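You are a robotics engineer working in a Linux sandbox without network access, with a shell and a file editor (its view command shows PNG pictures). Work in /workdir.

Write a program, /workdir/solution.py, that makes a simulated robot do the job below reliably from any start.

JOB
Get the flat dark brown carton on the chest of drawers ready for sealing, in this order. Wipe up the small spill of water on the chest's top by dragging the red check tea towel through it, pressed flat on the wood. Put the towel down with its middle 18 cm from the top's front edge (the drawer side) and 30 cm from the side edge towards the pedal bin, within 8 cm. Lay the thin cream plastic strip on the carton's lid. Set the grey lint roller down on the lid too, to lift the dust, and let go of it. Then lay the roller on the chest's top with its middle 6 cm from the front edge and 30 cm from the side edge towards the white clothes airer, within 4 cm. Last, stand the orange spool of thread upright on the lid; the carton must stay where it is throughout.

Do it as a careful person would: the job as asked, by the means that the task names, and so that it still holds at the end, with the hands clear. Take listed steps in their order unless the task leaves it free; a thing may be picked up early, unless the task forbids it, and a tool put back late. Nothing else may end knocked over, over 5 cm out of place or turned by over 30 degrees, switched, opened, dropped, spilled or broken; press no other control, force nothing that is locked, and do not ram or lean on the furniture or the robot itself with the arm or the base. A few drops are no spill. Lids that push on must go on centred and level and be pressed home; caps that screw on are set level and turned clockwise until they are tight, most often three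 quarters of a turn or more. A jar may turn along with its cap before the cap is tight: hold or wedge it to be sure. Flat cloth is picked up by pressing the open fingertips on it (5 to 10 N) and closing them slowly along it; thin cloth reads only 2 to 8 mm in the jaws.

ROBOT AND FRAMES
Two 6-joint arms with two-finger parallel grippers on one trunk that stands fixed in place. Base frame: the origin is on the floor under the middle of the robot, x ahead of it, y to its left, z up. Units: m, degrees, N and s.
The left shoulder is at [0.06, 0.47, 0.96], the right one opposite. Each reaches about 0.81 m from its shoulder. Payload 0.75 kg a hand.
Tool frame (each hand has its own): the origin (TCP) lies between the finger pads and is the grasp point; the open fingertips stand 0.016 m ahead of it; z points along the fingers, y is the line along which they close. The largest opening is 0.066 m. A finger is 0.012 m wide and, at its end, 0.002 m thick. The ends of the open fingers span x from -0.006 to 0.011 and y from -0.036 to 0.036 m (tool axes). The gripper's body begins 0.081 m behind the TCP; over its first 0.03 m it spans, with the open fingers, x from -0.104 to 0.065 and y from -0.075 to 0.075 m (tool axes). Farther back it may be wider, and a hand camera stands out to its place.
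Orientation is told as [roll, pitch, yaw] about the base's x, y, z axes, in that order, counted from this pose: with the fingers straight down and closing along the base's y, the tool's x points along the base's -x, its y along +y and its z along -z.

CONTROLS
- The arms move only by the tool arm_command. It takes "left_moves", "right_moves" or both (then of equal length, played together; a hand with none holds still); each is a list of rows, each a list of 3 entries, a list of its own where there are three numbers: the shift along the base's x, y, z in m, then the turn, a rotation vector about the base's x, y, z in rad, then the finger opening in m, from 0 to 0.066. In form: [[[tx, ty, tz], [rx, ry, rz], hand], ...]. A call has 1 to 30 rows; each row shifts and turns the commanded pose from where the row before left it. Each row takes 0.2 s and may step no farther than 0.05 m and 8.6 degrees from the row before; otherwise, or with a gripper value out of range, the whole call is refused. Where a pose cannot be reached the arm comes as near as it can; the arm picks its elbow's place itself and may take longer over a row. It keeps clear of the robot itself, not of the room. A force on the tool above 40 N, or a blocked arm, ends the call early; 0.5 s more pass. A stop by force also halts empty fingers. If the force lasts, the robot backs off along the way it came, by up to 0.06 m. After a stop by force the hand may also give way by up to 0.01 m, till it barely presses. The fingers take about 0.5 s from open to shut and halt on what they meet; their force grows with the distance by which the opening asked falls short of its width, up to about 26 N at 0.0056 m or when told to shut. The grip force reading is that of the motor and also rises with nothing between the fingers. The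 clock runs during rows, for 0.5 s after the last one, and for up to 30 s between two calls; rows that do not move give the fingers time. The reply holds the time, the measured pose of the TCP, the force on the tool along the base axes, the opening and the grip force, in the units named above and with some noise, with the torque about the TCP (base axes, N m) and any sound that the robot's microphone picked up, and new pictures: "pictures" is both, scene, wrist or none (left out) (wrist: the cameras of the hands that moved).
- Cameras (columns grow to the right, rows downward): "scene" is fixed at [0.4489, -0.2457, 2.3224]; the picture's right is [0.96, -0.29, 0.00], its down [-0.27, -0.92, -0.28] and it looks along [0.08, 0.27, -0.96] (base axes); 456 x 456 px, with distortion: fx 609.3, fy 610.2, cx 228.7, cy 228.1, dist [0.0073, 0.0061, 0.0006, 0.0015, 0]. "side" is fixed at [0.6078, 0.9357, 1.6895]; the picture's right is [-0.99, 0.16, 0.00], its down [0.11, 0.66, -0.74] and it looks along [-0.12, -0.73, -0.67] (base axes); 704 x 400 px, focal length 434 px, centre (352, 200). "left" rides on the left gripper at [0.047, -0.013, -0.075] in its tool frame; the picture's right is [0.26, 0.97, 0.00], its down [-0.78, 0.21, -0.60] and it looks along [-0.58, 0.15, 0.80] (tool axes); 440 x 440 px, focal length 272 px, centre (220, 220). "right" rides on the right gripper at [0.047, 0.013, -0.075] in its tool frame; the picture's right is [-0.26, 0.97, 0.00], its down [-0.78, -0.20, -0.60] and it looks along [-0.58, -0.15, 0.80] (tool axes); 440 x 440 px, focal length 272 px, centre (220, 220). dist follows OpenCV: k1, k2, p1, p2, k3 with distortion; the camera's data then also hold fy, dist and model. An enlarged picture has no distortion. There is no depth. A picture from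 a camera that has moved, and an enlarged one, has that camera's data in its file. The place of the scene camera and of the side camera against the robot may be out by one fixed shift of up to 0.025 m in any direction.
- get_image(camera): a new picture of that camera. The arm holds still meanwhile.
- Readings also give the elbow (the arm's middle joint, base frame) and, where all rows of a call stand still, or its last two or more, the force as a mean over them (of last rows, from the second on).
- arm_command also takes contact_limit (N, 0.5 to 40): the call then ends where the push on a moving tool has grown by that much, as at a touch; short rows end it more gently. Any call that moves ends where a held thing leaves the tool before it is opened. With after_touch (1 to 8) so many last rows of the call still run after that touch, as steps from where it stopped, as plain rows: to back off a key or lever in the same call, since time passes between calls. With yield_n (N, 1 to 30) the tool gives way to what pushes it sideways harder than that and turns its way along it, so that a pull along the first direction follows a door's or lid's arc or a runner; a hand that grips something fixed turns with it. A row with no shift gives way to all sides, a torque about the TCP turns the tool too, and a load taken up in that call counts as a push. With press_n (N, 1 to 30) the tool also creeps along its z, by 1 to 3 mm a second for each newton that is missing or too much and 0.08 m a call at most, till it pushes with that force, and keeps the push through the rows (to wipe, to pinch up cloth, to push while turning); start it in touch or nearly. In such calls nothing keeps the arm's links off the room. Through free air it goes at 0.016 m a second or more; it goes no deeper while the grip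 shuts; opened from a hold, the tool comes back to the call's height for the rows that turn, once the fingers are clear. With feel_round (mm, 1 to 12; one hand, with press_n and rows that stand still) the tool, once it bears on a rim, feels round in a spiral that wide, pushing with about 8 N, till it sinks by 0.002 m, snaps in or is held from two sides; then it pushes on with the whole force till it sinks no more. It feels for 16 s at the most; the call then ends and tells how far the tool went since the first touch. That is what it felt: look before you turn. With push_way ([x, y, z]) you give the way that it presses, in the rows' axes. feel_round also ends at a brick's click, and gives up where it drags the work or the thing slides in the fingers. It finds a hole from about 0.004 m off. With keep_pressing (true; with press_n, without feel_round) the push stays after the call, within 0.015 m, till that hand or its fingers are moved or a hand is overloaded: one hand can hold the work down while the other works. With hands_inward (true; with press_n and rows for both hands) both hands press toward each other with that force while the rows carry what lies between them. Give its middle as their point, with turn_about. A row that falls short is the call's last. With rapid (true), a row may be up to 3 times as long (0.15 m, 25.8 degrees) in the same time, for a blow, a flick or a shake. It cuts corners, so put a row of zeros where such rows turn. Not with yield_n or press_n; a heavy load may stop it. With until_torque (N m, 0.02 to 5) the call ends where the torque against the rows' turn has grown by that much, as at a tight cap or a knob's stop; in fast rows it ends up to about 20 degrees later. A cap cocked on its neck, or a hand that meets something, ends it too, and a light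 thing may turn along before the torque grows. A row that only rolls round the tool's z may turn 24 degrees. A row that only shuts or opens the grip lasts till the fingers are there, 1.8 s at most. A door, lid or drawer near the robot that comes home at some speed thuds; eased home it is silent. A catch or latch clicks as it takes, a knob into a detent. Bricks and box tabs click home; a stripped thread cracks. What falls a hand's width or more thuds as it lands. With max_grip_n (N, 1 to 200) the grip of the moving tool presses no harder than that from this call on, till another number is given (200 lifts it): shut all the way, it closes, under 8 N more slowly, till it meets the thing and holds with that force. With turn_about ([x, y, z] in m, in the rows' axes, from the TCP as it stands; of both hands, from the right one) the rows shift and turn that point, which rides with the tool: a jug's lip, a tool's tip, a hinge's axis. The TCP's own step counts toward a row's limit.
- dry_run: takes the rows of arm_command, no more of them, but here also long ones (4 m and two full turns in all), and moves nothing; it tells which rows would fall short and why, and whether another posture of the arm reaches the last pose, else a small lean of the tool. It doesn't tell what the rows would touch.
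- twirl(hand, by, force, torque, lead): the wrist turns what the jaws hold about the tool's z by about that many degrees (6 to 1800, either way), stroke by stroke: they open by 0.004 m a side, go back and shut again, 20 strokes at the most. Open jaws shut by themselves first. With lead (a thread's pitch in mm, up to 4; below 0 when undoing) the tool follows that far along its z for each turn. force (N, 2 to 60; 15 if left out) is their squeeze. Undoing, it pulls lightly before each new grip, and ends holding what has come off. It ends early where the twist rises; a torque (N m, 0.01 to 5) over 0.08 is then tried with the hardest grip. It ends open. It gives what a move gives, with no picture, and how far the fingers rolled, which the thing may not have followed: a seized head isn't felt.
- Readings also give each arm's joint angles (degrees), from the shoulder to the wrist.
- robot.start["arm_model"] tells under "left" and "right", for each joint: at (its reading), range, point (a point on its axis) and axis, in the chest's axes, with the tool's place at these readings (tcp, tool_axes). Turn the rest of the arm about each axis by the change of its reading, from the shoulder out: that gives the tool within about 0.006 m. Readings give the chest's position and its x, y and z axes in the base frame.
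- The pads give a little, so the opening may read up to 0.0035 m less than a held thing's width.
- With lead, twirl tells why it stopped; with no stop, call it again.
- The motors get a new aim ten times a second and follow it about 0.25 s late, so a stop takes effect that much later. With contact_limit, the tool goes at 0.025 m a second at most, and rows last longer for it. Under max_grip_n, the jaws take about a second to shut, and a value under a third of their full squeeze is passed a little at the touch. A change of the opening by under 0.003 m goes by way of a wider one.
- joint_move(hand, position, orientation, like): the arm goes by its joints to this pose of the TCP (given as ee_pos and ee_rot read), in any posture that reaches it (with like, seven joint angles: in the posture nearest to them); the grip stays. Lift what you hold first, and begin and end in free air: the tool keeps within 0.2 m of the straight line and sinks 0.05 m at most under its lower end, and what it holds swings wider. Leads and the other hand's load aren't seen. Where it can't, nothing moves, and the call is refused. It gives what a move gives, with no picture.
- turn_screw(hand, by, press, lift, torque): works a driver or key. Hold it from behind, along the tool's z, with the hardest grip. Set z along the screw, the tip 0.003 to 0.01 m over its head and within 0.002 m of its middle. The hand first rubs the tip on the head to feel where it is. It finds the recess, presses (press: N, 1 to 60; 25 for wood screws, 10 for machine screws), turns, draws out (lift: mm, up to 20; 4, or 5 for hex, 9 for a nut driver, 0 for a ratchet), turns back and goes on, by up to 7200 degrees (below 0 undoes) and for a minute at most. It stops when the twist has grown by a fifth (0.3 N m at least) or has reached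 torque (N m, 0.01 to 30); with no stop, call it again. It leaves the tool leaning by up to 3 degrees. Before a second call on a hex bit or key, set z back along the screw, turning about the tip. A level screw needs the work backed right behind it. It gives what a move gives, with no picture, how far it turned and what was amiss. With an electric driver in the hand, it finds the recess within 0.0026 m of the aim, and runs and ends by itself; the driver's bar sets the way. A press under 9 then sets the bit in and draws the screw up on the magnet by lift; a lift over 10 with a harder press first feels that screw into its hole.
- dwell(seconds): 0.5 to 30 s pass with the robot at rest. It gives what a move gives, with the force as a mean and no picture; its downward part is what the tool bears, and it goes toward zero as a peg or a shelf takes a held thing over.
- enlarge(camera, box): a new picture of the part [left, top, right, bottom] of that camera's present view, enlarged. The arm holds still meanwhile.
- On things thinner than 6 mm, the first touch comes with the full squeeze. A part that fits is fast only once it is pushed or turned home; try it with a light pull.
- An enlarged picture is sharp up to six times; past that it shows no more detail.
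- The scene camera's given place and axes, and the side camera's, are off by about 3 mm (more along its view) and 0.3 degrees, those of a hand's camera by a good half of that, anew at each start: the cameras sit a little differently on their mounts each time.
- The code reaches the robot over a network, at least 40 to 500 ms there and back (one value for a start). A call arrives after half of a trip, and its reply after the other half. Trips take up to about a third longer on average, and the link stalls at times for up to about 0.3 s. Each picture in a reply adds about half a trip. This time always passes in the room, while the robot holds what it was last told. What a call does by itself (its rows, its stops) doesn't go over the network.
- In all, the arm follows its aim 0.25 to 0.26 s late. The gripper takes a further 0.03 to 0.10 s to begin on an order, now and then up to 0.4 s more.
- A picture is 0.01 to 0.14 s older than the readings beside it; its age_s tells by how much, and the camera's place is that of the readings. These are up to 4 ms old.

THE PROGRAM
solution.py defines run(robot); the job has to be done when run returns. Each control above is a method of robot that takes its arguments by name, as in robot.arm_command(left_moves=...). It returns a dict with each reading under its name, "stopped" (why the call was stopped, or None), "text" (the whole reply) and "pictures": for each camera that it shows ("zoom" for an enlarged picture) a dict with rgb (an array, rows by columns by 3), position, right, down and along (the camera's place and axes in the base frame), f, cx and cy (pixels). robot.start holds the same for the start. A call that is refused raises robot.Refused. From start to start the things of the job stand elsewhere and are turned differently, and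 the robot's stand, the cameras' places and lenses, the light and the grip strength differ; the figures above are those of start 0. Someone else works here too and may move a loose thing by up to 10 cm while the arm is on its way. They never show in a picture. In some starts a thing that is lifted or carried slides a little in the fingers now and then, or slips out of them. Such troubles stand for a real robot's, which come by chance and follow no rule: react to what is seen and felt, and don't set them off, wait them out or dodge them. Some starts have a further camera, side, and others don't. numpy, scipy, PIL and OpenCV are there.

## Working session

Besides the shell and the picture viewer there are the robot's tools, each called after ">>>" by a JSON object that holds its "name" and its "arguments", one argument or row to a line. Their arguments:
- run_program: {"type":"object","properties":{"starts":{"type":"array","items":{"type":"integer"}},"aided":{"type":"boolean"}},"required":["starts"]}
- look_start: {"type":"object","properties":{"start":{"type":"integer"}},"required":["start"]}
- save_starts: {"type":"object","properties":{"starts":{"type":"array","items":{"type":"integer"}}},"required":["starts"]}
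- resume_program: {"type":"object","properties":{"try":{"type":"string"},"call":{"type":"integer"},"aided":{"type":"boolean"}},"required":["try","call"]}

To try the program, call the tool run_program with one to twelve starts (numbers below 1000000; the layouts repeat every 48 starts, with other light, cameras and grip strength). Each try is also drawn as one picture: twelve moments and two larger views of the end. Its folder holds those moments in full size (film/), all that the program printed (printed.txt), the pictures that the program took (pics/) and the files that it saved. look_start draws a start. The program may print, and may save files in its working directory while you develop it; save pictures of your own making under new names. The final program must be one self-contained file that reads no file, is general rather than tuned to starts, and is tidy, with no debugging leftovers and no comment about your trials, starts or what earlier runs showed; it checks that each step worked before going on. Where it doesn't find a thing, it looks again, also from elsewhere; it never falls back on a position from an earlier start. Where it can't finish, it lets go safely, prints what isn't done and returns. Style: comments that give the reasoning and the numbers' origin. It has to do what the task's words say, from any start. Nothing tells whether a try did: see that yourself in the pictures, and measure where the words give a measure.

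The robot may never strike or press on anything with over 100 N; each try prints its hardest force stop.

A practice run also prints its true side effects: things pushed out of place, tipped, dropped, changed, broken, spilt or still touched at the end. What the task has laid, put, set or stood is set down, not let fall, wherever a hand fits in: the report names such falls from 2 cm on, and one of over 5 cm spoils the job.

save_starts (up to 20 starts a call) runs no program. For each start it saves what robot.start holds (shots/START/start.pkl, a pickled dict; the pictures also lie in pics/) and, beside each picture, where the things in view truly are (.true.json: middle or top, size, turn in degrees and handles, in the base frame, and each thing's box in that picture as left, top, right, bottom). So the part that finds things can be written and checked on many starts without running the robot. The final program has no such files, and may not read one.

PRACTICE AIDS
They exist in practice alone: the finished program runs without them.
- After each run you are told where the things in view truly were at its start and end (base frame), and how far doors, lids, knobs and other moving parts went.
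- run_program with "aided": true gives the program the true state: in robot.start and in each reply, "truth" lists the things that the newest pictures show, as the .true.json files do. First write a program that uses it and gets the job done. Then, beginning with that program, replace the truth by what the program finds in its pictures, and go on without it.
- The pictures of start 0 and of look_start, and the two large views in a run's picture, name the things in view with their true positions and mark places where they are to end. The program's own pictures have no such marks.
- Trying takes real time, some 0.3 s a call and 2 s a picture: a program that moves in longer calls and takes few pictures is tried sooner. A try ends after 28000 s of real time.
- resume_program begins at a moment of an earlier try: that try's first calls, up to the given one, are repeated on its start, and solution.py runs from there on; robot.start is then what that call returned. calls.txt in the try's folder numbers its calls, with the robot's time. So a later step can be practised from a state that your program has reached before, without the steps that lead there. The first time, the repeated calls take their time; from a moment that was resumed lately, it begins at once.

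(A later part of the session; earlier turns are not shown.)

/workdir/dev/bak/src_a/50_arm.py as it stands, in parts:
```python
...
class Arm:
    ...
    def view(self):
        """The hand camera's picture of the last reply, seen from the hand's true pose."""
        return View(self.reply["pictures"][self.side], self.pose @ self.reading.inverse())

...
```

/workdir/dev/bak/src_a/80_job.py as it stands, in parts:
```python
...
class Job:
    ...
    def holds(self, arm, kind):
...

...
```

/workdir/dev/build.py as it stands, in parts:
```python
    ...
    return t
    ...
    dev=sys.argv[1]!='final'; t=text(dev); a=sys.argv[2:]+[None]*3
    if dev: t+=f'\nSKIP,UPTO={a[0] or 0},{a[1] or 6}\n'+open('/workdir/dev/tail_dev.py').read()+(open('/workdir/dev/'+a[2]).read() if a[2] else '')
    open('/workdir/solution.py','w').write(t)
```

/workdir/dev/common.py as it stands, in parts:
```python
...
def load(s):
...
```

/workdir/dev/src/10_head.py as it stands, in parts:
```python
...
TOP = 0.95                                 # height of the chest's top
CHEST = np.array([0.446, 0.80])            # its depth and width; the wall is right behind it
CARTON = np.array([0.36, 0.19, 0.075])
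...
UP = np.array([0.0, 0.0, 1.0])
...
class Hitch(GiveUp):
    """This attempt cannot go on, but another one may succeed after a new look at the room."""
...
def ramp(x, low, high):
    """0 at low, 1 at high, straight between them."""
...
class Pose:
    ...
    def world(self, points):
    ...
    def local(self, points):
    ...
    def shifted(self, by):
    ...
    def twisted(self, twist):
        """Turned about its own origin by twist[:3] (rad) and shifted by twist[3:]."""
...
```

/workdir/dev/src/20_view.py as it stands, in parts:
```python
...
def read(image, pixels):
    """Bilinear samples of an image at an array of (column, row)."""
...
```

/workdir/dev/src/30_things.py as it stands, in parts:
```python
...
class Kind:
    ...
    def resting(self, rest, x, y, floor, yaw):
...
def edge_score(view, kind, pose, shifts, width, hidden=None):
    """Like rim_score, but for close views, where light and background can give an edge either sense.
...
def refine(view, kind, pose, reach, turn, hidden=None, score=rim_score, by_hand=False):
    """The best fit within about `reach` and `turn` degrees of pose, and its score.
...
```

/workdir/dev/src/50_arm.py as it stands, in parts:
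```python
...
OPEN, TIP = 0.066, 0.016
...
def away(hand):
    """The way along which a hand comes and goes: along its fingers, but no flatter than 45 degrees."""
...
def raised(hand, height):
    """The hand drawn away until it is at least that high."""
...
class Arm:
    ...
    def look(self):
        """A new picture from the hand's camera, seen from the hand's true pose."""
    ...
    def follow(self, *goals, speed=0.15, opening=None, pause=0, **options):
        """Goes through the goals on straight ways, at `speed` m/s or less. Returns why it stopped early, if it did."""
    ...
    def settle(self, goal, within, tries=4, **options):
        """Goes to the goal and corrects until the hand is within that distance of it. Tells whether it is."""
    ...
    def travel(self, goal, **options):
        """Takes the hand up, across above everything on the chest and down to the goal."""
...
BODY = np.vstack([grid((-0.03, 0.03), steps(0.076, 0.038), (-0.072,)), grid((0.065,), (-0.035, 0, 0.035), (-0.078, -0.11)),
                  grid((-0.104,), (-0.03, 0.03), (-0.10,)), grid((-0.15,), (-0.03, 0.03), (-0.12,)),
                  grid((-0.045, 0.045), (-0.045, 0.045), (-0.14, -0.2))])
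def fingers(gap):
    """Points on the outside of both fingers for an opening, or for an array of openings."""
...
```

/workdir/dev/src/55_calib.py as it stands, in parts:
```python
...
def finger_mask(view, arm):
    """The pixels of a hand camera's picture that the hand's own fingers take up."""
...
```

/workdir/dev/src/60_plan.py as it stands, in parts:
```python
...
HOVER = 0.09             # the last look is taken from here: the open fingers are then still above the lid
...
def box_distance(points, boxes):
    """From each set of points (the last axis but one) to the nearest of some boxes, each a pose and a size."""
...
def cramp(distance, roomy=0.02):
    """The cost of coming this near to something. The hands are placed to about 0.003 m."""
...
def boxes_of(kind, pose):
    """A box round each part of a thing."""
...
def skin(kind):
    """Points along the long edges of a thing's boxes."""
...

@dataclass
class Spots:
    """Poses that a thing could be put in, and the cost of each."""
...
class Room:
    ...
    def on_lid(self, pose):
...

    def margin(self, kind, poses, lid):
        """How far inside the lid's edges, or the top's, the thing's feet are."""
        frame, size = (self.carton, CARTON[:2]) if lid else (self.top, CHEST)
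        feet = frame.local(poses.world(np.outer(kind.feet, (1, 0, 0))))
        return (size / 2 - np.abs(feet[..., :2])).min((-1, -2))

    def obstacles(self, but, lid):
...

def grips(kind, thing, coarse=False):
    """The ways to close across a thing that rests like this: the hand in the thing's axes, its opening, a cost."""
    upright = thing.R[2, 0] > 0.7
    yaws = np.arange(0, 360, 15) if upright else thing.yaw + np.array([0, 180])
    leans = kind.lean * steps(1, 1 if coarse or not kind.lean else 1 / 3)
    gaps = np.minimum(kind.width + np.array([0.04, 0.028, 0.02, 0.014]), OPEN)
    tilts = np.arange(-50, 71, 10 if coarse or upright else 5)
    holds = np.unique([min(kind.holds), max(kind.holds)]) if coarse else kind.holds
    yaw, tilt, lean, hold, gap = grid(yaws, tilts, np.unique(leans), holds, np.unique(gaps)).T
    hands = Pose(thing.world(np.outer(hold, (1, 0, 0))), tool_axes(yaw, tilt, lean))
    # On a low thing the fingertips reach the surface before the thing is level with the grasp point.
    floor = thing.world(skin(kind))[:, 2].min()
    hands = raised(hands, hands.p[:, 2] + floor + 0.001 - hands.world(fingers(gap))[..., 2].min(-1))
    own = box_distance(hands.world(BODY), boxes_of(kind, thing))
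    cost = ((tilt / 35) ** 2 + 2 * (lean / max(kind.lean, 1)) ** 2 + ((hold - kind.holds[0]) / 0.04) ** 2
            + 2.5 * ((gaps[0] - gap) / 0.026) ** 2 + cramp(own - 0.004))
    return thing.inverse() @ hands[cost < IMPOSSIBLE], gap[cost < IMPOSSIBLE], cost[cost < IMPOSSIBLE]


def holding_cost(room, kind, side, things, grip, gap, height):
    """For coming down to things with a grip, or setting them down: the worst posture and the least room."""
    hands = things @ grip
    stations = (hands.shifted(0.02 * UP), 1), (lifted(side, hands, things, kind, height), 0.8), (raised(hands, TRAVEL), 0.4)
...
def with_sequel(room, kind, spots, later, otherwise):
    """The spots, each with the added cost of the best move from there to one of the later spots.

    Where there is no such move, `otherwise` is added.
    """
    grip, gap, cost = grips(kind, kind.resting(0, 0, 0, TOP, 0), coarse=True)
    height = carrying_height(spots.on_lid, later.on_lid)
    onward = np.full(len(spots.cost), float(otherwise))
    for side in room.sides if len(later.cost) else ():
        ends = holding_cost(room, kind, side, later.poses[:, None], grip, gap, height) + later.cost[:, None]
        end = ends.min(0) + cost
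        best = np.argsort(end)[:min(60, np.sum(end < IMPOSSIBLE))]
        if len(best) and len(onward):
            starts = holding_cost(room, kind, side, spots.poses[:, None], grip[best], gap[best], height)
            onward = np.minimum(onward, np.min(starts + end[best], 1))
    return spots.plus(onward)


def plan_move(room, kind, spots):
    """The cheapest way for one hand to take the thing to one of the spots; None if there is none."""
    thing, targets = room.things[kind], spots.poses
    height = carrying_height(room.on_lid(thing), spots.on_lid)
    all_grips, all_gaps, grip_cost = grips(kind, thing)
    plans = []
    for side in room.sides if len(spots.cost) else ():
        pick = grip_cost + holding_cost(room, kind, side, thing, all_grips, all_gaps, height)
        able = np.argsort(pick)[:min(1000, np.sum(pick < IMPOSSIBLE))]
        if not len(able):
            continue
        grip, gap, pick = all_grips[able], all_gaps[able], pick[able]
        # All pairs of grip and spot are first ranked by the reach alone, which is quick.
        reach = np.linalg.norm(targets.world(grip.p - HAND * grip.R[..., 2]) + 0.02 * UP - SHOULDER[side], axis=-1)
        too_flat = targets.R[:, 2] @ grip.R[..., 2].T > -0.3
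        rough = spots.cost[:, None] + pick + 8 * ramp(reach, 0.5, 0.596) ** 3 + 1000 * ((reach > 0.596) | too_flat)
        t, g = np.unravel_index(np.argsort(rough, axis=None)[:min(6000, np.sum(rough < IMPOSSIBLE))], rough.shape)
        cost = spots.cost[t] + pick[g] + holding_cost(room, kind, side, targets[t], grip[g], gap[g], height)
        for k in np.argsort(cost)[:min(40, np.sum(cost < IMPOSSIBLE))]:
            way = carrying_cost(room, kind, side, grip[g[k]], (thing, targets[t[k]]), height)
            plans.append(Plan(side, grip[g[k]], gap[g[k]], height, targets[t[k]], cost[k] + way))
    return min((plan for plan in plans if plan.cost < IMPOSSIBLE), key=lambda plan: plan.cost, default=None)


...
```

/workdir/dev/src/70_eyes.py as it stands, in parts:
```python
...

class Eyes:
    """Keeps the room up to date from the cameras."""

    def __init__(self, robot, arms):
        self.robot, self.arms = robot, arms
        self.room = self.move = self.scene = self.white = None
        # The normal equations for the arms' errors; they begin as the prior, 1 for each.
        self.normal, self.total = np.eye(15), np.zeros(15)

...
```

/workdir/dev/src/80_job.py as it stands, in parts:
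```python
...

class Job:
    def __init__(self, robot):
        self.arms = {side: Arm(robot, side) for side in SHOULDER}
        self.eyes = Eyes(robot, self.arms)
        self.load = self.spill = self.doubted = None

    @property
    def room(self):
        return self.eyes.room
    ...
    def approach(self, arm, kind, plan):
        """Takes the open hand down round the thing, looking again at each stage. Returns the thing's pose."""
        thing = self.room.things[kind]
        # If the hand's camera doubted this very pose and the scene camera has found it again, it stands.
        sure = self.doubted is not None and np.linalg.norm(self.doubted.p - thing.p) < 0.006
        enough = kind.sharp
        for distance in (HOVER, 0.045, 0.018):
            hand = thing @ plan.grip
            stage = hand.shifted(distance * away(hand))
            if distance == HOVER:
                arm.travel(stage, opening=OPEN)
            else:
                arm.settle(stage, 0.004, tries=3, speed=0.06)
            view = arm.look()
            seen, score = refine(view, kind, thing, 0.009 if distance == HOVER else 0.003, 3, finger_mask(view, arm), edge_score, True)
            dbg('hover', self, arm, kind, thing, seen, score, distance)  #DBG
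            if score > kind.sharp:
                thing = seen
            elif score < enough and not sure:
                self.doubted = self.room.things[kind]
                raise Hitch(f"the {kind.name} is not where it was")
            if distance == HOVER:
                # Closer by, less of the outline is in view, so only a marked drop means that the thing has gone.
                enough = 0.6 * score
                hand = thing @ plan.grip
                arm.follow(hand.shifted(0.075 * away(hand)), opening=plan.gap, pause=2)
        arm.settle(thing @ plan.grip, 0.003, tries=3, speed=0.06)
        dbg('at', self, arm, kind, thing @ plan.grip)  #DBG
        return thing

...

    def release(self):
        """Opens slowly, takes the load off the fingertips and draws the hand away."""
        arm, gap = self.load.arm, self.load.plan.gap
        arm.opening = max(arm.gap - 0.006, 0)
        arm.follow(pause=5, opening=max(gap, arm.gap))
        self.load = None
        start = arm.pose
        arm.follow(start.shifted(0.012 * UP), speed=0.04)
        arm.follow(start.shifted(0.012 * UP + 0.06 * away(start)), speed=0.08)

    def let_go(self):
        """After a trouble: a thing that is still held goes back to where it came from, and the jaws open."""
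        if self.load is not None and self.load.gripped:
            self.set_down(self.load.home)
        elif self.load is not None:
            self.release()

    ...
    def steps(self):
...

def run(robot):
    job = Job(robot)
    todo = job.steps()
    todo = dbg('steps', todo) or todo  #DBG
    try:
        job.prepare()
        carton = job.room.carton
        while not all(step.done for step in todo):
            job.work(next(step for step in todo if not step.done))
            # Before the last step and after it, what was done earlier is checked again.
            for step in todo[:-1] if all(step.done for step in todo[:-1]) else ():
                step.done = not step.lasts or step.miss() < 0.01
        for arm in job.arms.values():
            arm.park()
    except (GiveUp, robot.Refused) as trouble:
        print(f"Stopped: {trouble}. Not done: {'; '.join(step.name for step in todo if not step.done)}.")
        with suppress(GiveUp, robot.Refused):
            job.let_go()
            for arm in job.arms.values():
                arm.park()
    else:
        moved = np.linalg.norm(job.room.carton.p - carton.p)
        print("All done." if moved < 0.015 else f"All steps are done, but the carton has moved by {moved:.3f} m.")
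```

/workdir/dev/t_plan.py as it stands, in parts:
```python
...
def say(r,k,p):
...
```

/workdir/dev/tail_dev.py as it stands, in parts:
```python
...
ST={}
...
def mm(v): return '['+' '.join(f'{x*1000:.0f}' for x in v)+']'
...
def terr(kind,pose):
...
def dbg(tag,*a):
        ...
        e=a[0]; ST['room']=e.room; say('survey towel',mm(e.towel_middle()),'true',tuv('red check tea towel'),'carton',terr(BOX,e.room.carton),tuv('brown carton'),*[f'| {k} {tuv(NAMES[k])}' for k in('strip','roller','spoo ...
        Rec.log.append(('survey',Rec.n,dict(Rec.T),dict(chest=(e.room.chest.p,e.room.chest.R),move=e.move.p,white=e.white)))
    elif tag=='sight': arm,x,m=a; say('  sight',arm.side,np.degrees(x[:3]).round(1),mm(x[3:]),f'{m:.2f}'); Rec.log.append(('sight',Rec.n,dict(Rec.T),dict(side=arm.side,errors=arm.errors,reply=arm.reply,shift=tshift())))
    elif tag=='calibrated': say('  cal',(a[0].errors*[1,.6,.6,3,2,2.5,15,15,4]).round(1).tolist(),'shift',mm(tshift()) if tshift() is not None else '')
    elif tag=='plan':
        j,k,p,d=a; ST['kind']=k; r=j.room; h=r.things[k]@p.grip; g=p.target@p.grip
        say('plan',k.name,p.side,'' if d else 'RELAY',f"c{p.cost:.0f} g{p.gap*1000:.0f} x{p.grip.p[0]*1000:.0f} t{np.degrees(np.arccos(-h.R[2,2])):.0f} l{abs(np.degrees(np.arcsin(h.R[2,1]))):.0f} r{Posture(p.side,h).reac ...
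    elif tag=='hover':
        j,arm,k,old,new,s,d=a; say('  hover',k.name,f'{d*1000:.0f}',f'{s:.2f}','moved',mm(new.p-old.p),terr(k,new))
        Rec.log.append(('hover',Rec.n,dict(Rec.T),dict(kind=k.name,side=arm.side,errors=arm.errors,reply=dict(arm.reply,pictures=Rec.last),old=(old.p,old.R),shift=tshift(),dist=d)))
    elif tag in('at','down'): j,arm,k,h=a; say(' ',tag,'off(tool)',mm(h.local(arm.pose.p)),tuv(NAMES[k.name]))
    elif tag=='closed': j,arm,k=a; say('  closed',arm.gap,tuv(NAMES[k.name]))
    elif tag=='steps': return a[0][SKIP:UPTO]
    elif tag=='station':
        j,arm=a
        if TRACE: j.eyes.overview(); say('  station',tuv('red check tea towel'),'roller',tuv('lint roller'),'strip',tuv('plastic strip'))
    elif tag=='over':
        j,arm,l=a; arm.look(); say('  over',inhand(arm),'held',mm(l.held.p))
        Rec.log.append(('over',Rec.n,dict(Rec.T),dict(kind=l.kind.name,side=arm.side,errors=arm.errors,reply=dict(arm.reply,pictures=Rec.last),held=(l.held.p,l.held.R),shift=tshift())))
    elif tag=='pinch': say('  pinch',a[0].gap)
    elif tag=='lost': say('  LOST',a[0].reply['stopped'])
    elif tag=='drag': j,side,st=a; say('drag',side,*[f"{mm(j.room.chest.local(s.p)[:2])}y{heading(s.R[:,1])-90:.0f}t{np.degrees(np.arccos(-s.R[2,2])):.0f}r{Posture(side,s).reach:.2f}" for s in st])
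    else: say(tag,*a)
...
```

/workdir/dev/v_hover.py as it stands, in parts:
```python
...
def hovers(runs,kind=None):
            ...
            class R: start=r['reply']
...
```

View /workdir/v/t.png

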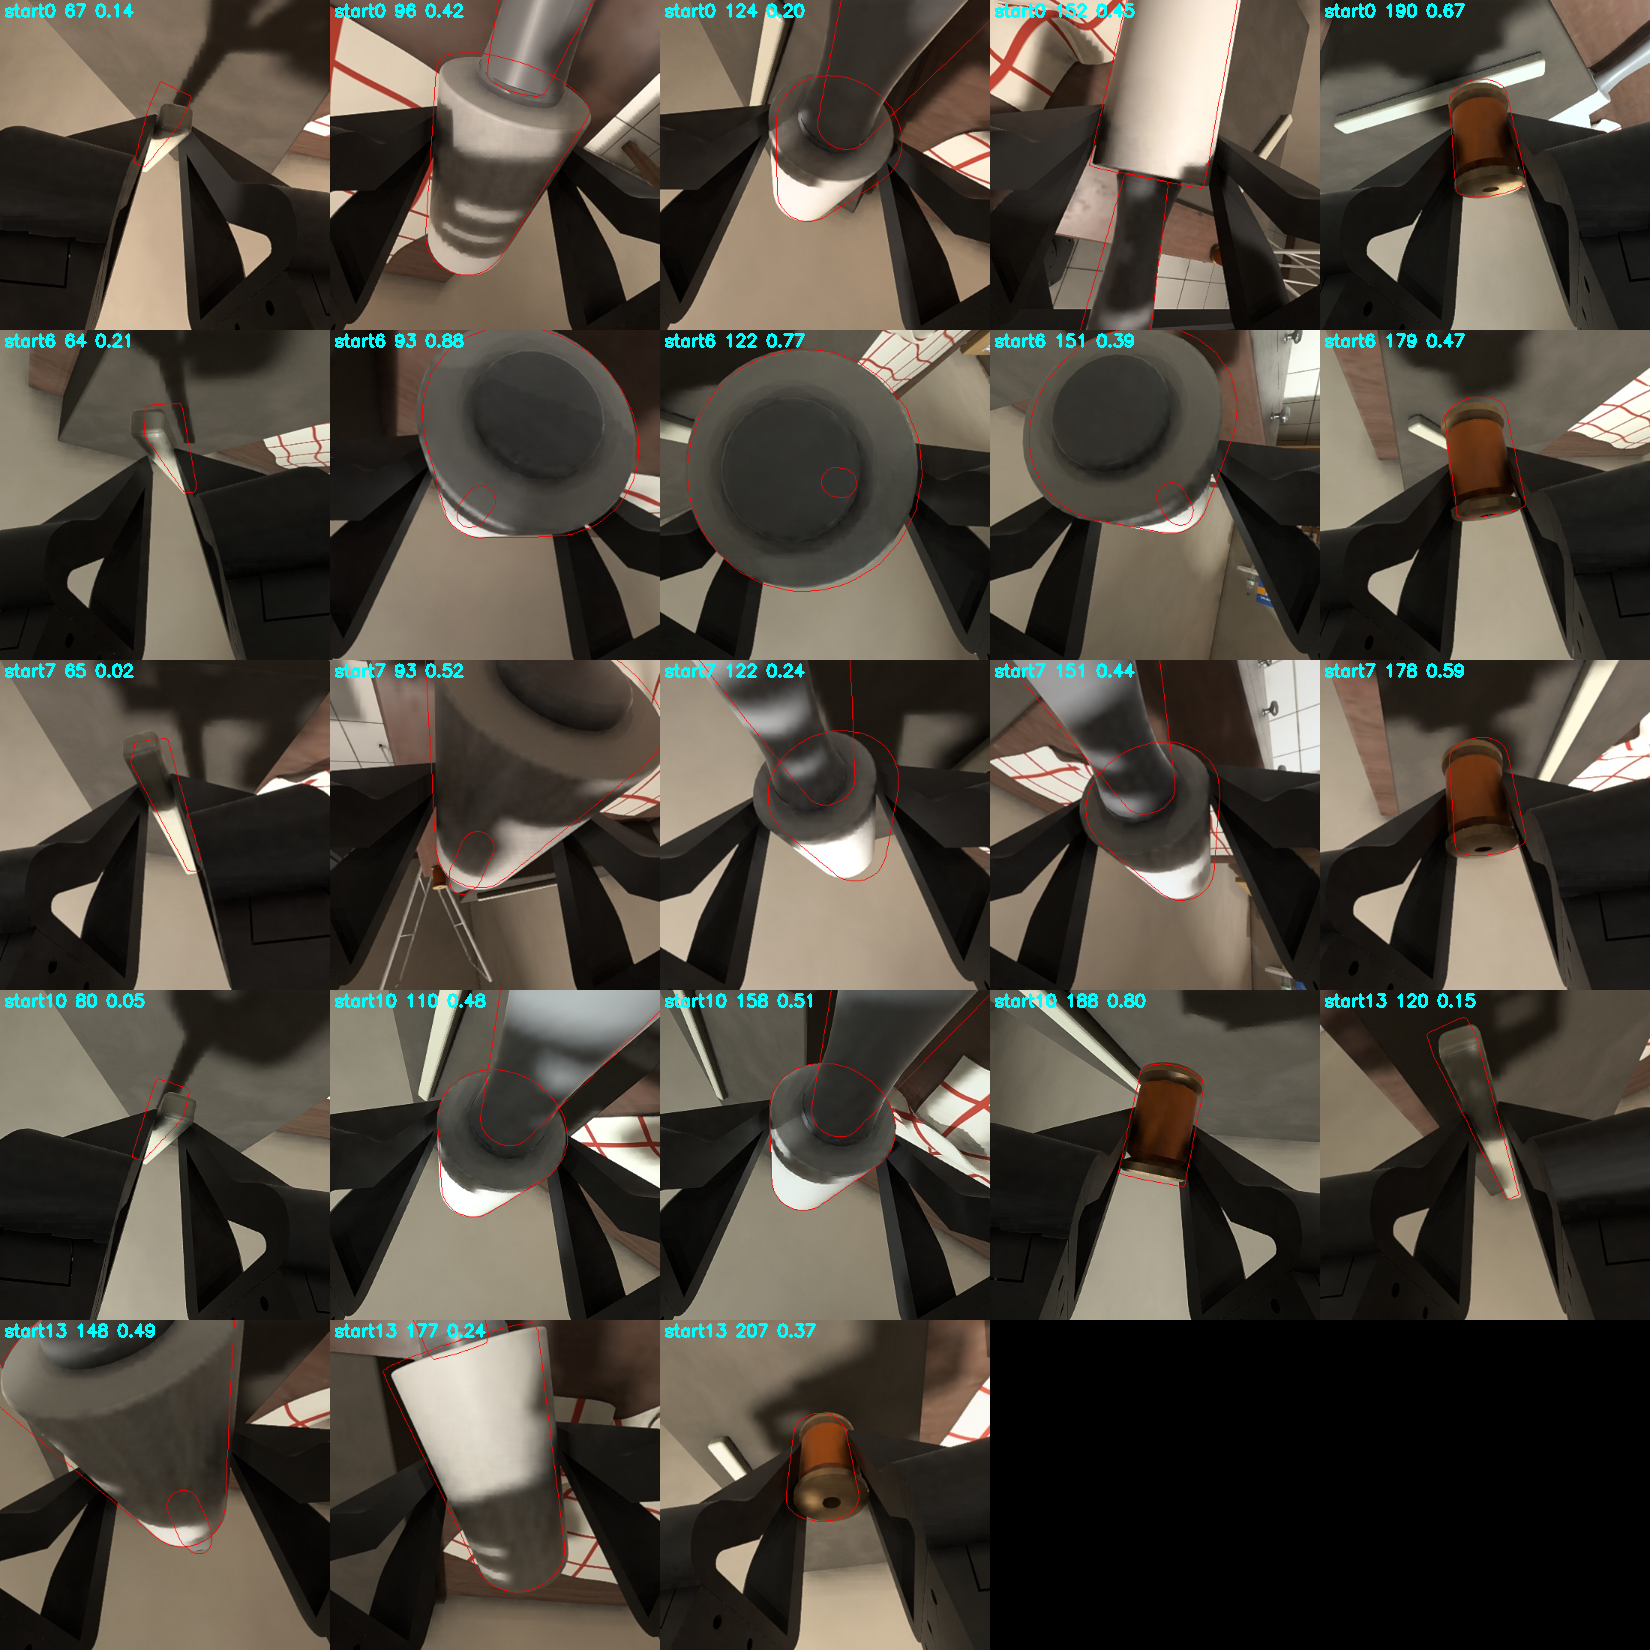

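```bash
cd /workdir/dev; cat > t_moved.py <<'E'
from v_hover import *
rng=np.random.default_rng(0); res={}
for run,n,T,r,arm,k,old in hovers([f'013_start{s}' for s in (0,1,6,7,10,13)]):
    v=arm.view(); m=S.finger_mask(v,arm); d=r['dist']; reach=0.009 if d>0.05 else 0.003
    new,sc=S.refine(v,k,old,reach,3,m,S.edge_score,True)
    if sc<k.sharp-0.02: continue
    for j in range(4):
        a=rng.uniform(0,6.28) if j<2 else np.radians(old.yaw)+np.pi*j+rng.normal()*0.1; L=rng.uniform(0.02,0.06)
        p,s2=S.refine(v,k,new.twisted(np.r_[0,0,np.radians(rng.uniform(-5,5)),L*np.cos(a),L*np.sin(a),0]),reach,3,m,S.edge_score,True)
        res.setdefault((k.name,d,j>=2),[]).append(s2)
    res.setdefault((k.name,d,'ok'),[]).append(sc)
for key in sorted(res,key=str): print(key,np.percentile(res[key],[0,25,50,75,90,100]).round(2))
E
time python t_moved.py
```

```text
('roller', 0.018, 'ok') [0.6  0.64 0.69 0.81 0.89 0.99]
('roller', 0.018, False) [0.15 0.24 0.28 0.35 0.38 0.56]
('roller', 0.018, True) [0.13 0.31 0.42 0.47 0.56 0.65]
('roller', 0.045, 'ok') [0.59 0.7  0.76 0.83 0.9  0.94]
('roller', 0.045, False) [0.14 0.25 0.28 0.34 0.39 0.59]
('roller', 0.045, True) [0.2  0.39 0.44 0.5  0.59 0.62]
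('roller', 0.09, 'ok') [0.59 0.76 0.78 0.84 0.87 0.9 ]
('roller', 0.09, False) [0.11 0.29 0.36 0.45 0.58 0.66]
('roller', 0.09, True) [0.32 0.41 0.46 0.5  0.54 0.63]
('spool', 0.018, 'ok') [0.79 0.84 0.85 0.87 0.88 0.89]
('spool', 0.018, False) [0.27 0.33 0.35 0.4  0.41 0.44]
('spool', 0.018, True) [0.25 0.33 0.39 0.4  0.59 0.65]
('spool', 0.045, 'ok') [0.83 0.84 0.85 0.86 0.86 0.87]
('spool', 0.045, False) [0.2  0.28 0.31 0.37 0.42 0.42]
('spool', 0.045, True) [0.32 0.34 0.38 0.42 0.45 0.7 ]
('spool', 0.09, 'ok') [0.85 0.87 0.88 0.91 0.92 0.93]
('spool', 0.09, False) [0.13 0.29 0.33 0.39 0.41 0.41]
('spool', 0.09, True) [0.28 0.33 0.37 0.38 0.46 0.5 ]
('strip', 0.018, 'ok') [0.8  0.86 0.9  0.97 0.98 0.99]
('strip', 0.018, False) [0.17 0.44 0.46 0.66 0.68 0.78]
('strip', 0.018, True) [0.64 0.7  0.77 0.81 0.92 0.95]
('strip', 0.045, 'ok') [0.89 0.92 0.95 0.99 0.99 0.99]
('strip', 0.045, False) [0.3  0.38 0.43 0.6  0.67 0.71]
('strip', 0.045, True) [0.4  0.69 0.73 0.79 0.8  0.98]
('strip', 0.09, 'ok') [0.83 0.94 0.96 0.98 0.99 0.99]
('strip', 0.09, False) [0.2  0.46 0.5  0.62 0.72 0.81]
('strip', 0.09, True) [0.65 0.73 0.79 0.84 0.92 0.98]
real	0m59.376s
user	0m57.090s
sys	0m0.549s
```

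```bash
cd /workdir/dev; cat > t_moved.py <<'E'
from v_hover import *
import time
rng=np.random.default_rng(0); res={}
for run,n,T,r,arm,k,old in hovers([f'013_start{s}' for s in (0,1,6,7,10,13)]):
    if k is S.SPOOL: continue
    v=arm.view(); m=S.finger_mask(v,arm); d=r['dist']; reach=0.009 if d>0.05 else 0.003
    new,sc=S.refine(v,k,old,reach,3,m,S.edge_score,True)
    if sc<k.sharp-0.02: continue
    def rival(p):
        sh=np.outer(S.steps(0.1,0.004),p.R[:,0]); sc=S.edge_score(v,k,p,sh,0.003,m)
        j=np.argmax(sc)
        q,s=S.refine(v,k,p.shifted(sh[j]),0.006,3,m,S.edge_score,True)
        return s, np.linalg.norm(q.p-p.p)
    s,dd=rival(new); res.setdefault((k.name,'ok'),[]).append((sc,s,dd))
    for j in range(2,4):
        a=np.radians(old.yaw)+np.pi*j+rng.normal()*0.1; L=rng.uniform(0.02,0.06)
        p,s2=S.refine(v,k,new.twisted(np.r_[0,0,np.radians(rng.uniform(-5,5)),L*np.cos(a),L*np.sin(a),0]),reach,3,m,S.edge_score,True)
        if s2>k.sharp-0.04: res.setdefault((k.name,'moved'),[]).append((s2,*rival(p)))
for key in sorted(res,key=str): print(key,' '.join(f'{a:.2f}/{b-a:+.2f}/{c*1000:.0f}' for a,b,c in res[key]))
E
time python t_moved.py
```

```text
('roller', 'moved') 0.70/+0.07/17 0.65/+0.05/29 0.56/+0.19/32 0.60/+0.00/23 0.76/+0.16/19 0.71/-0.01/2 0.67/+0.03/15 0.61/+0.12/8 0.56/+0.20/34 0.59/+0.23/23 0.67/+0.11/7
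('roller', 'ok') 0.68/+0.01/2 0.66/-0.02/1 0.62/+0.00/1 0.72/+0.00/0 0.71/+0.01/2 0.65/+0.02/1 0.76/+0.00/0 0.68/+0.00/0 0.69/-0.08/1 0.83/-0.02/1 0.76/+0.00/0 0.73/-0.01/1 0.59/-0.01/1 0.59/+0.00/1 0.60/-0.02/2 0.76/-0.00/0 0.76/-0.00/0 0.68/-0.07/10 0.84/+0.02/1 0.83/-0.00/1 0.91/+0.01/1 0.78/+0.02/1 0.94/+0.00/0 0.99/-0.00/0 0.88/+0.00/0 0.79/+0.00/0 0.82/-0.12/12 0.87/-0.01/2 0.76/+0.01/1 0.74/-0.01/1 0.69/+0.00/0 0.65/-0.00/0 0.64/-0.15/4 0.77/+0.01/1 0.70/+0.00/1 0.66/-0.08/10 0.86/+0.00/0 0.80/+0.00/1 0.70/-0.00/0 0.84/-0.00/0 0.80/-0.01/1 0.62/+0.00/0 0.76/+0.04/2 0.83/-0.00/0 0.62/-0.00/2 0.84/+0.07/4 0.88/+0.00/0 0.88/-0.00/0 0.90/+0.00/1 0.91/-0.00/0 0.81/+0.00/1
('strip', 'moved') 0.76/+0.23/43 0.78/+0.21/52 0.82/+0.16/49 0.78/+0.15/22 0.80/+0.08/24 0.78/+0.17/64 0.78/+0.17/40 0.82/+0.09/37 0.82/+0.09/15 0.82/+0.13/40 0.79/+0.07/35 0.95/+0.04/4 0.82/+0.17/25 0.78/+0.19/54 0.79/+0.18/25 0.87/-0.04/25 0.86/+0.12/33 0.84/+0.14/54 0.81/+0.16/16 0.85/+0.13/40
('strip', 'ok') 0.99/+0.00/0 0.99/+0.00/0 0.99/+0.00/0 0.96/+0.01/2 0.94/+0.01/2 0.88/-0.00/0 0.93/+0.01/2 0.95/+0.01/1 0.90/+0.00/0 0.95/+0.01/1 0.89/-0.00/0 0.80/+0.00/0 0.94/-0.00/6 0.90/+0.02/2 0.84/+0.01/1 0.99/+0.00/1 0.99/+0.00/2 0.97/-0.00/0 0.83/+0.00/1 0.98/+0.00/0 0.99/-0.01/7 0.97/+0.01/6
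real	0m45.764s
user	0m45.168s
sys	0m0.412s
```

```bash
cd /workdir/dev; cp -r src bak/src_b; python - <<'E'
import re
def sub(f,a,b):
    t=open(f).read(); assert t.count(a)==1,(f,a,t.count(a)); open(f,'w').write(t.replace(a,b))
# --- plan: fingertip clearance
sub('src/60_plan.py','''    def margin(self, kind, poses, lid):
        """How far inside the lid's edges, or the top's, the thing's feet are."""
        frame, size = (self.carton, CARTON[:2]) if lid else (self.top, CHEST)
        feet = frame.local(poses.world(np.outer(kind.feet, (1, 0, 0))))
        return (size / 2 - np.abs(feet[..., :2])).min((-1, -2))
''','''    def inside(self, points, lid):
        """How far inside the lid's edges, or the top's, the points are."""
        frame, size = (self.carton, CARTON[:2]) if lid else (self.top, CHEST)
        return (size / 2 - np.abs(frame.local(points)[..., :2])).min(-1)

    def margin(self, kind, poses, lid):
        return self.inside(poses.world(np.outer(kind.feet, (1, 0, 0))), lid).min(-1)
''')
sub('src/60_plan.py','def grips(kind, thing, coarse=False):','def grips(room, kind, thing, coarse=False):')
sub('src/60_plan.py','''    # On a low thing the fingertips reach the surface before the thing is level with the grasp point.
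    floor = thing.world(skin(kind))[:, 2].min()
    hands = raised(hands, hands.p[:, 2] + floor + 0.001 - hands.world(fingers(gap))[..., 2].min(-1))
    own = box_distance(hands.world(BODY), boxes_of(kind, thing))
    cost = ((tilt / 35) ** 2 + 2 * (lean / max(kind.lean, 1)) ** 2 + ((hold - kind.holds[0]) / 0.04) ** 2
            + 2.5 * ((gaps[0] - gap) / 0.026) ** 2 + cramp(own - 0.004))
''','''    # On a low thing the fingertips reach the surface before the thing is level with the grasp point.
    # One that starts beyond an edge stays higher still, or it could catch on that edge as it closes.
    floor, roof = np.percentile(thing.world(skin(kind))[:, 2], (0, 100))
    tips = hands.world(fingers(gap))
    least = floor + np.where(room.inside(tips, room.on_lid(thing)) < 0.002, 0.005, 0.002)
    hands = raised(hands, hands.p[:, 2] + (least - tips[..., 2]).max(-1))
    # Shut on the thing, both fingertips should be below its middle.
    higher = hands.world(fingers(kind.width))[..., 2].reshape(len(gap), 2, -1).min(-1).max(-1)
    own = box_distance(hands.world(BODY), boxes_of(kind, thing))
    cost = ((tilt / 35) ** 2 + 2 * (lean / max(kind.lean, 1)) ** 2 + ((hold - kind.holds[0]) / 0.04) ** 2
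            + 2.5 * ((gaps[0] - gap) / 0.026) ** 2 + cramp(own - 0.004) + 5 * ramp((higher - floor) / (roof - floor), 0.35, 0.8) ** 2)
''')
sub('src/60_plan.py','grips(kind, kind.resting(0, 0, 0, TOP, 0), coarse=True)','grips(room, kind, kind.resting(0, *room.top.p, 0), coarse=True)')
sub('src/60_plan.py','= grips(kind, thing)','= grips(room, kind, thing)')
# --- approach
t=open('src/80_job.py').read()
a=t.index('        enough = kind.sharp\n'); b=t.index('        arm.settle(thing @ plan.grip, 0.003')
t=t[:a]+'''        for distance in (HOVER, 0.045, 0.018):
            hand = thing @ plan.grip
            stage = hand.shifted(distance * away(hand))
            if distance == HOVER:
                arm.travel(stage, opening=OPEN)
            else:
                arm.settle(stage, 0.004, tries=3, speed=0.06)
            seen = close_look(arm, kind, thing, 0.009 if distance == HOVER else 0.003)
            dbg('hover', self, arm, kind, thing, seen, distance)  #DBG
            if seen is not None:
                thing = seen
            elif not sure:
                self.doubted = self.room.things[kind]
                raise Hitch(f"the {kind.name} is not where it was")
            if distance == HOVER:
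                hand = thing @ plan.grip
                arm.follow(hand.shifted(0.075 * away(hand)), opening=plan.gap, pause=2)
'''+t[b:]
a=t.index('    def release(self):'); b=t.index('    def let_go(self):')
t=t[:a]+'''    def release(self):
        """Opens slowly and draws the hand away. The jaws widen only as it rises, lest a fingertip drag the carton."""
        arm, gap = self.load.arm, self.load.plan.gap
        arm.opening = max(arm.gap - 0.006, 0)
        arm.follow(pause=4, opening=min(arm.gap + 0.008, OPEN))
        self.load = None
        start = arm.pose
        arm.follow(start.shifted(0.014 * UP), speed=0.02, opening=max(gap, arm.opening))
        arm.follow(start.shifted(0.014 * UP + 0.06 * away(start)), speed=0.08)

'''+t[b:]
a=t.index('@dataclass\nclass Step:'); b=t.index('def run(robot):')
step=t[a:b]; t=t[:a]+t[b:]
t=t.replace('class Job:',step+'class Job:')
open('src/80_job.py','w').write(t)
sub('src/70_eyes.py','class Eyes:','''def close_look(arm, kind, expected, reach):
    """The pose of a thing as the hand's camera sees it, or None if it is not within about `reach` of the expected one."""
    view = arm.look()
    hidden = finger_mask(view, arm)
    pose, score = refine(view, kind, expected, reach, 3, hidden, edge_score, True)
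    # A long thing that has been pushed lengthwise still fits with its sides, but better further along.
    along = np.outer(steps(0.1, 0.004), pose.R[:, 0] * (1, 1, 0))
    rival = pose.shifted(along[np.argmax(edge_score(view, kind, pose, along, 0.003, hidden))])
    rival, better = refine(view, kind, rival, 0.006, 3, hidden, edge_score, True)
    pushed = better > score + 0.05 and np.linalg.norm(rival.p - pose.p) > 0.012
    dbg('close', score, better, np.linalg.norm(rival.p - pose.p))  #DBG
    # From close by, part of the outline is in the hand's own shadow, which costs a little of the score.
    return pose if score > kind.sharp - 0.04 and not pushed else None


class Eyes:''')
sub('tail_dev.py',"""        j,arm,k,old,new,s,d=a; say('  hover',k.name,f'{d*1000:.0f}',f'{s:.2f}','moved',mm(new.p-old.p),terr(k,new))""","""        j,arm,k,old,new,d=a; s,b,dd=ST['close']; new=new or old; say('  hover',k.name,f'{d*1000:.0f}',f'{s:.2f}',f'({b-s:+.2f}@{dd*1000:.0f})' if b>s+0.03 else '','moved',mm(new.p-old.p),terr(k,new))""")
sub('tail_dev.py',"    elif tag=='pinch':","    elif tag=='close': ST['close']=a\n    elif tag=='pinch':")
E
cat t_plan.py
```

```text
from common import *; import build,time,sys; S=build.module()
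def room_of(T,O=None):
    O0=np.array(T['chest of drawers top']['top'])-[0.223,0,0]; sh=np.zeros(3) if O is None else np.r_[O,0.95]-O0; r=S.Room(S.flat(*(O0+sh),0)); r.sides=['left','right']
    P=lambda n:S.flat(*(T[n]['centre']+sh),T[n]['yaw'])
    r.carton=P('brown carton'); r.things={S.STRIP:P('plastic strip'),S.ROLLER:P('lint roller'),S.SPOOL:S.SPOOL.resting(0,*(T['thread spool']['centre']+sh)[:2],0.95,0)}
    f=r.sheet.flat; r.towel=(f[...,0]>0.085)&(f[...,0]<0.385)&(f[...,1]>-0.07)&(f[...,1]<0.35)
    return r
def say(r,k,p):
    h=r.things[k]@p.grip; g=p.target@p.grip; z=h.R[:,2]; t=r.chest.local(p.target.p)
    return f"{k.name[:3]} {p.side[0]} c{p.cost:.0f} g{p.gap*1000:.0f} x{p.grip.p[0]*1000:.0f} t{np.degrees(np.arccos(-z[2]))*np.sign(-h.R[2,0]+1e-9):.0f} l{abs(np.degrees(np.arcsin(h.R[2,1]))):.0f} r{S.Posture(p.side,h).reach*100:.0f}/{S.Posture(p.side,g).reach*100:.0f}"+(f" >{t[0]*100:.0f},{t[1]*100:.0f},{p.target.yaw:.0f}" if VERB else '')
VERB=False
def simulate(r,skip=2):
    o=[]
    class E: room=r
    j=S.Job.__new__(S.Job); j.eyes=E; j.ready=lambda s:None
    def pick(arm,k,p): o.append(say(r,k,p)); j.k=k
    def down(t): r.things[j.k]=t
    j.pick,j.set_down=pick,down
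    try:
        for st in j.steps()[skip:]:
            for n in range(4):
                if st.attempt(): break
                o[-1]='RELAY '+o[-1]
    except S.GiveUp as e: o.append('FAIL '+str(e))
    return o
if __name__=='__main__':
  for a in (range(36) if len(sys.argv)<2 else sys.argv[1:]):
    a=str(a).split(','); s=int(a[0]); d,T=load(s); t=time.time(); r=room_of(T,list(map(float,a[1:])) or None)
    print(s,' '.join(f'{x:.2f}' for x in r.chest.p[:2]),' | '.join(simulate(r)),f'{time.time()-t:.0f}s',flush=True)
```

```bash
cd /workdir/dev; export OMP_NUM_THREADS=1 OPENBLAS_NUM_THREADS=1; (python t_plan.py $(seq 0 17) > /tmp/p1.txt 2>&1 &) ; timeout 570 python t_plan.py $(seq 18 35) > /tmp/p2.txt 2>&1; sleep 5; cat /tmp/p1.txt /tmp/p2.txt
```

```text
0 0.35 0.20 str l c12 g54 x71 t50 l0 r44/56 | rol l c21 g66 x16 t-43 l16 r34/54 | rol r c18 g65 x64 t38 l24 r54/53 | spo r c3 g62 x4 t30 l0 r39/54 15s
1 0.35 0.10 str r c7 g28 x-50 t35 l4 r35/51 | RELAY rol l c16 g66 x20 t26 l8 r44/51 | rol r c15 g65 x16 t38 l24 r55/49 | rol r c8 g65 x16 t38 l24 r49/52 | spo r c3 g62 x4 t20 l0 r44/51 33s
2 0.35 0.10 str r c15 g28 x-69 t31 l8 r38/54 | RELAY rol l c20 g66 x20 t26 l8 r44/51 | rol r c18 g66 x16 t38 l24 r55/47 | rol r c8 g66 x34 t29 l16 r52/55 | spo r c2 g62 x4 t30 l0 r33/50 25s
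3 0.30 -0.25 str r c8 g28 x-3 t13 l8 r32/52 | rol r c6 g65 x50 t17 l8 r52/45 | rol r c5 g65 x35 t0 l0 r50/42 | spo r c1 g62 x4 t10 l0 r35/49 22s
4 0.30 0.15 str r c8 g42 x45 t16 l4 r44/54 | rol l c24 g66 x20 t-41 l8 r30/56 | rol r c16 g66 x23 t34 l24 r50/53 | spo r c2 g62 x4 t30 l0 r32/50 21s
5 0.30 0.25 str l c6 g54 x55 t45 l0 r35/53 | rol l c11 g66 x20 t30 l0 r35/54 | rol l c4 g66 x19 t34 l16 r53/39 | spo r c3 g62 x4 t40 l0 r36/50 16s
6 0.45 0.15 str r c19 g34 x-74 t46 l8 r45/55 | RELAY rol l c41 g66 x60 t36 l8 r46/55 | rol r c33 g66 x65 t50 l24 r57/49 | rol r c19 g65 x65 t46 l24 r54/51 | spo r c5 g62 x4 t40 l0 r41/54 19s
7 0.40 0.05 str r c19 g34 x66 t20 l4 r44/57 | RELAY rol l c17 g66 x50 t26 l8 r39/51 | rol r c15 g65 x16 t38 l24 r55/51 | rol r c7 g66 x19 t34 l16 r49/53 | spo r c2 g62 x4 t30 l0 r38/50 22s
8 0.35 0.10 RELAY str l c12 g54 x-67 t25 l4 r55/47 | str r c4 g54 x30 t40 l0 r54/50 | RELAY rol l c16 g66 x20 t26 l8 r44/51 | rol r c15 g65 x16 t38 l24 r55/49 | rol r c8 g65 x16 t38 l24 r49/52 | spo r c1 g62 x4 t30 l0 r33/49 57s
9 0.35 0.20 str r c9 g28 x32 t41 l8 r39/54 | rol l c22 g66 x19 t-38 l16 r37/55 | rol r c18 g65 x64 t38 l24 r54/53 | spo r c10 g50 x4 t20 l0 r54/55 20s
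10 0.40 0.35 str l c7 g54 x54 t45 l4 r41/54 | rol l c11 g66 x19 t34 l16 r39/54 | rol l c4 g66 x19 t34 l16 r54/41 | spo l c5 g62 x4 t40 l0 r54/52 14s
11 0.40 0.05 str r c22 g34 x10 t32 l12 r47/57 | RELAY rol l c19 g66 x20 t31 l8 r48/55 | rol r c14 g65 x16 t38 l24 r56/49 | rol r c6 g66 x19 t34 l16 r51/53 | spo r c2 g62 x4 t30 l0 r35/49 22s
12 0.35 0.15 str l c20 g54 x73 t55 l0 r43/58 | rol l c27 g66 x60 t50 l0 r39/57 | rol r c13 g65 x16 t38 l24 r51/55 | spo r c2 g62 x4 t20 l0 r39/51 19s
13 0.35 -0.30 str r c5 g42 x-67 t25 l0 r35/50 | rol r c7 g65 x50 t21 l8 r54/49 | rol r c8 g65 x35 t9 l8 r54/46 | spo r c2 g62 x4 t10 l0 r46/48 23s
14 0.40 0.15 str r c27 g54 x-75 t37 l12 r43/58 | rol l c32 g66 x64 t-54 l24 r42/57 | rol r c13 g65 x16 t-42 l24 r53/55 | spo r c3 g62 x4 t40 l0 r38/51 32s
15 0.35 0.20 str r c7 g54 x-69 t30 l0 r45/51 | rol l c21 g66 x19 t-38 l16 r34/55 | rol l c7 g65 x16 t38 l24 r55/44 | spo r c4 g62 x4 t40 l0 r38/52 15s
16 0.40 0.05 str r c13 g28 x-69 t31 l8 r40/52 | RELAY rol l c18 g66 x50 t26 l8 r41/51 | rol r c16 g65 x16 t38 l24 r55/51 | rol r c8 g66 x19 t34 l16 r53/53 | spo r c2 g62 x4 t30 l0 r35/50 26s
17 0.40 0.15 str l c29 g54 x-70 t55 l0 r51/58 | RELAY rol l c29 g66 x35 t21 l8 r38/55 | rol r c22 g66 x56 t38 l24 r54/53 | rol r c12 g66 x16 t38 l24 r51/57 | spo r c3 g62 x4 t40 l0 r39/51 41s
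18 0.35 0.10 str r c12 g28 x-66 t21 l8 r40/54 | RELAY rol l c11 g66 x35 t21 l8 r41/50 | rol r c9 g66 x60 t36 l8 r54/46 | rol r c5 g66 x61 t22 l16 r53/51 | spo r c1 g62 x4 t20 l0 r37/50 52s
19 0.35 0.20 str r c15 g28 x-72 t41 l8 r40/51 | rol l c19 g66 x20 t31 l8 r40/56 | rol l c6 g65 x16 t38 l24 r54/43 | spo r c3 g62 x4 t40 l0 r36/52 14s
20 0.30 0.25 str l c11 g34 x74 t46 l8 r38/51 | rol l c11 g66 x20 t30 l0 r36/54 | rol l c4 g66 x19 t34 l16 r53/39 | spo r c3 g62 x4 t40 l0 r37/50 19s
21 0.40 0.15 str r c15 g28 x-71 t40 l4 r43/54 | rol l c33 g66 x60 t-52 l16 r42/58 | rol r c13 g65 x16 t-42 l24 r53/55 | spo r c3 g62 x4 t40 l0 r37/50 15s
22 0.35 0.20 str r c8 g54 x-67 t25 l0 r44/52 | rol l c21 g66 x19 t-38 l16 r37/55 | rol l c7 g65 x16 t38 l24 r55/44 | spo r c5 g62 x4 t40 l0 r38/52 17s
23 0.35 0.10 str r c11 g34 x69 t31 l8 r37/52 | RELAY rol l c16 g66 x20 t26 l8 r43/51 | rol r c15 g65 x16 t38 l24 r55/49 | rol r c8 g65 x16 t38 l24 r49/52 | spo r c2 g62 x4 t30 l0 r34/49 31s
24 0.35 0.20 str r c12 g28 x-69 t31 l8 r43/51 | rol l c21 g66 x19 t-38 l16 r38/55 | rol l c7 g65 x16 t38 l24 r55/44 | spo r c4 g62 x4 t40 l0 r36/52 17s
25 0.40 0.05 str r c17 g28 x-28 t28 l12 r41/56 | RELAY rol l c13 g66 x51 t25 l16 r39/52 | rol r c11 g65 x16 t38 l24 r54/49 | rol r c5 g66 x19 t29 l16 r51/53 | spo r c2 g62 x4 t30 l0 r34/49 25s
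26 0.35 0.10 str r c16 g42 x-70 t28 l12 r39/56 | rol l c29 g66 x60 t50 l0 r38/59 | rol r c9 g65 x18 t31 l24 r52/54 | spo r c2 g62 x4 t20 l0 r45/52 15s
27 0.35 -0.30 str r c9 g28 x24 t17 l8 r35/51 | rol r c7 g66 x19 t29 l16 r53/47 | rol r c1 g65 x20 t21 l8 r49/38 | spo r c1 g62 x4 t10 l0 r42/49 20s
28 0.35 0.20 str r c12 g28 x-69 t31 l8 r43/51 | rol l c21 g66 x19 t-38 l16 r32/55 | rol l c7 g65 x16 t38 l24 r55/44 | spo r c4 g62 x4 t40 l0 r37/52 18s
29 0.30 0.05 str r c10 g42 x61 t6 l4 r48/54 | RELAY rol l c7 g66 x35 t-9 l8 r38/49 | rol r c5 g66 x60 t40 l0 r54/40 | rol r c2 g66 x21 t25 l16 r50/46 | spo r c1 g62 x4 t20 l0 r30/49 63s
30 0.30 0.25 str l c6 g54 x-74 t45 l4 r36/51 | rol l c11 g66 x20 t30 l0 r36/54 | rol l c4 g66 x19 t34 l16 r53/39 | spo r c3 g62 x4 t40 l0 r37/50 20s
31 0.40 0.15 str r c17 g54 x-54 t40 l4 r40/55 | RELAY rol l c30 g65 x35 t-17 l16 r43/53 | rol r c24 g66 x60 t50 l0 r55/51 | rol r c19 g65 x65 t50 l24 r53/50 | spo r c4 g62 x4 t40 l0 r38/51 26s
32 0.30 0.05 str r c6 g28 x-24 t17 l8 r37/50 | RELAY rol l c6 g66 x35 t21 l8 r34/50 | rol r c5 g66 x20 t26 l8 r54/47 | rol r c3 g66 x35 t21 l8 r50/52 | spo r c1 g62 x4 t20 l0 r31/50 59s
33 0.35 0.10 str r c12 g34 x-66 t21 l8 r40/55 | RELAY rol l c13 g66 x35 t17 l8 r35/50 | rol r c12 g65 x16 t38 l24 r55/47 | rol r c5 g66 x19 t34 l16 r51/54 | spo r c1 g62 x4 t20 l0 r37/51 35s
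34 0.35 0.10 str r c11 g28 x70 t35 l4 r38/49 | RELAY rol l c17 g66 x35 t26 l8 r44/52 | rol r c15 g65 x16 t38 l24 r55/49 | rol r c8 g65 x16 t38 l24 r49/52 | spo r c1 g62 x4 t30 l0 r35/49 31s
35 0.40 0.20 str r c29 g28 x-49 t32 l12 r50/57 | RELAY rol l c27 g65 x51 t-25 l16 r42/52 | rol r c24 g65 x60 t50 l0 r57/52 | rol r c14 g65 x61 t47 l16 r54/54 | spo r c4 g62 x4 t40 l0 r40/53 50s
```

```bash
cd /workdir/dev; sed -i 's/room.on_lid(thing)) < 0.002, 0.005, 0.002)/room.on_lid(thing)) < 0.004, 0.005, 0.002)/' src/60_plan.py; python build.py dev; timeout 500 python fake.py 3 2>&1 | tail -5
```

```text
(no output)
```

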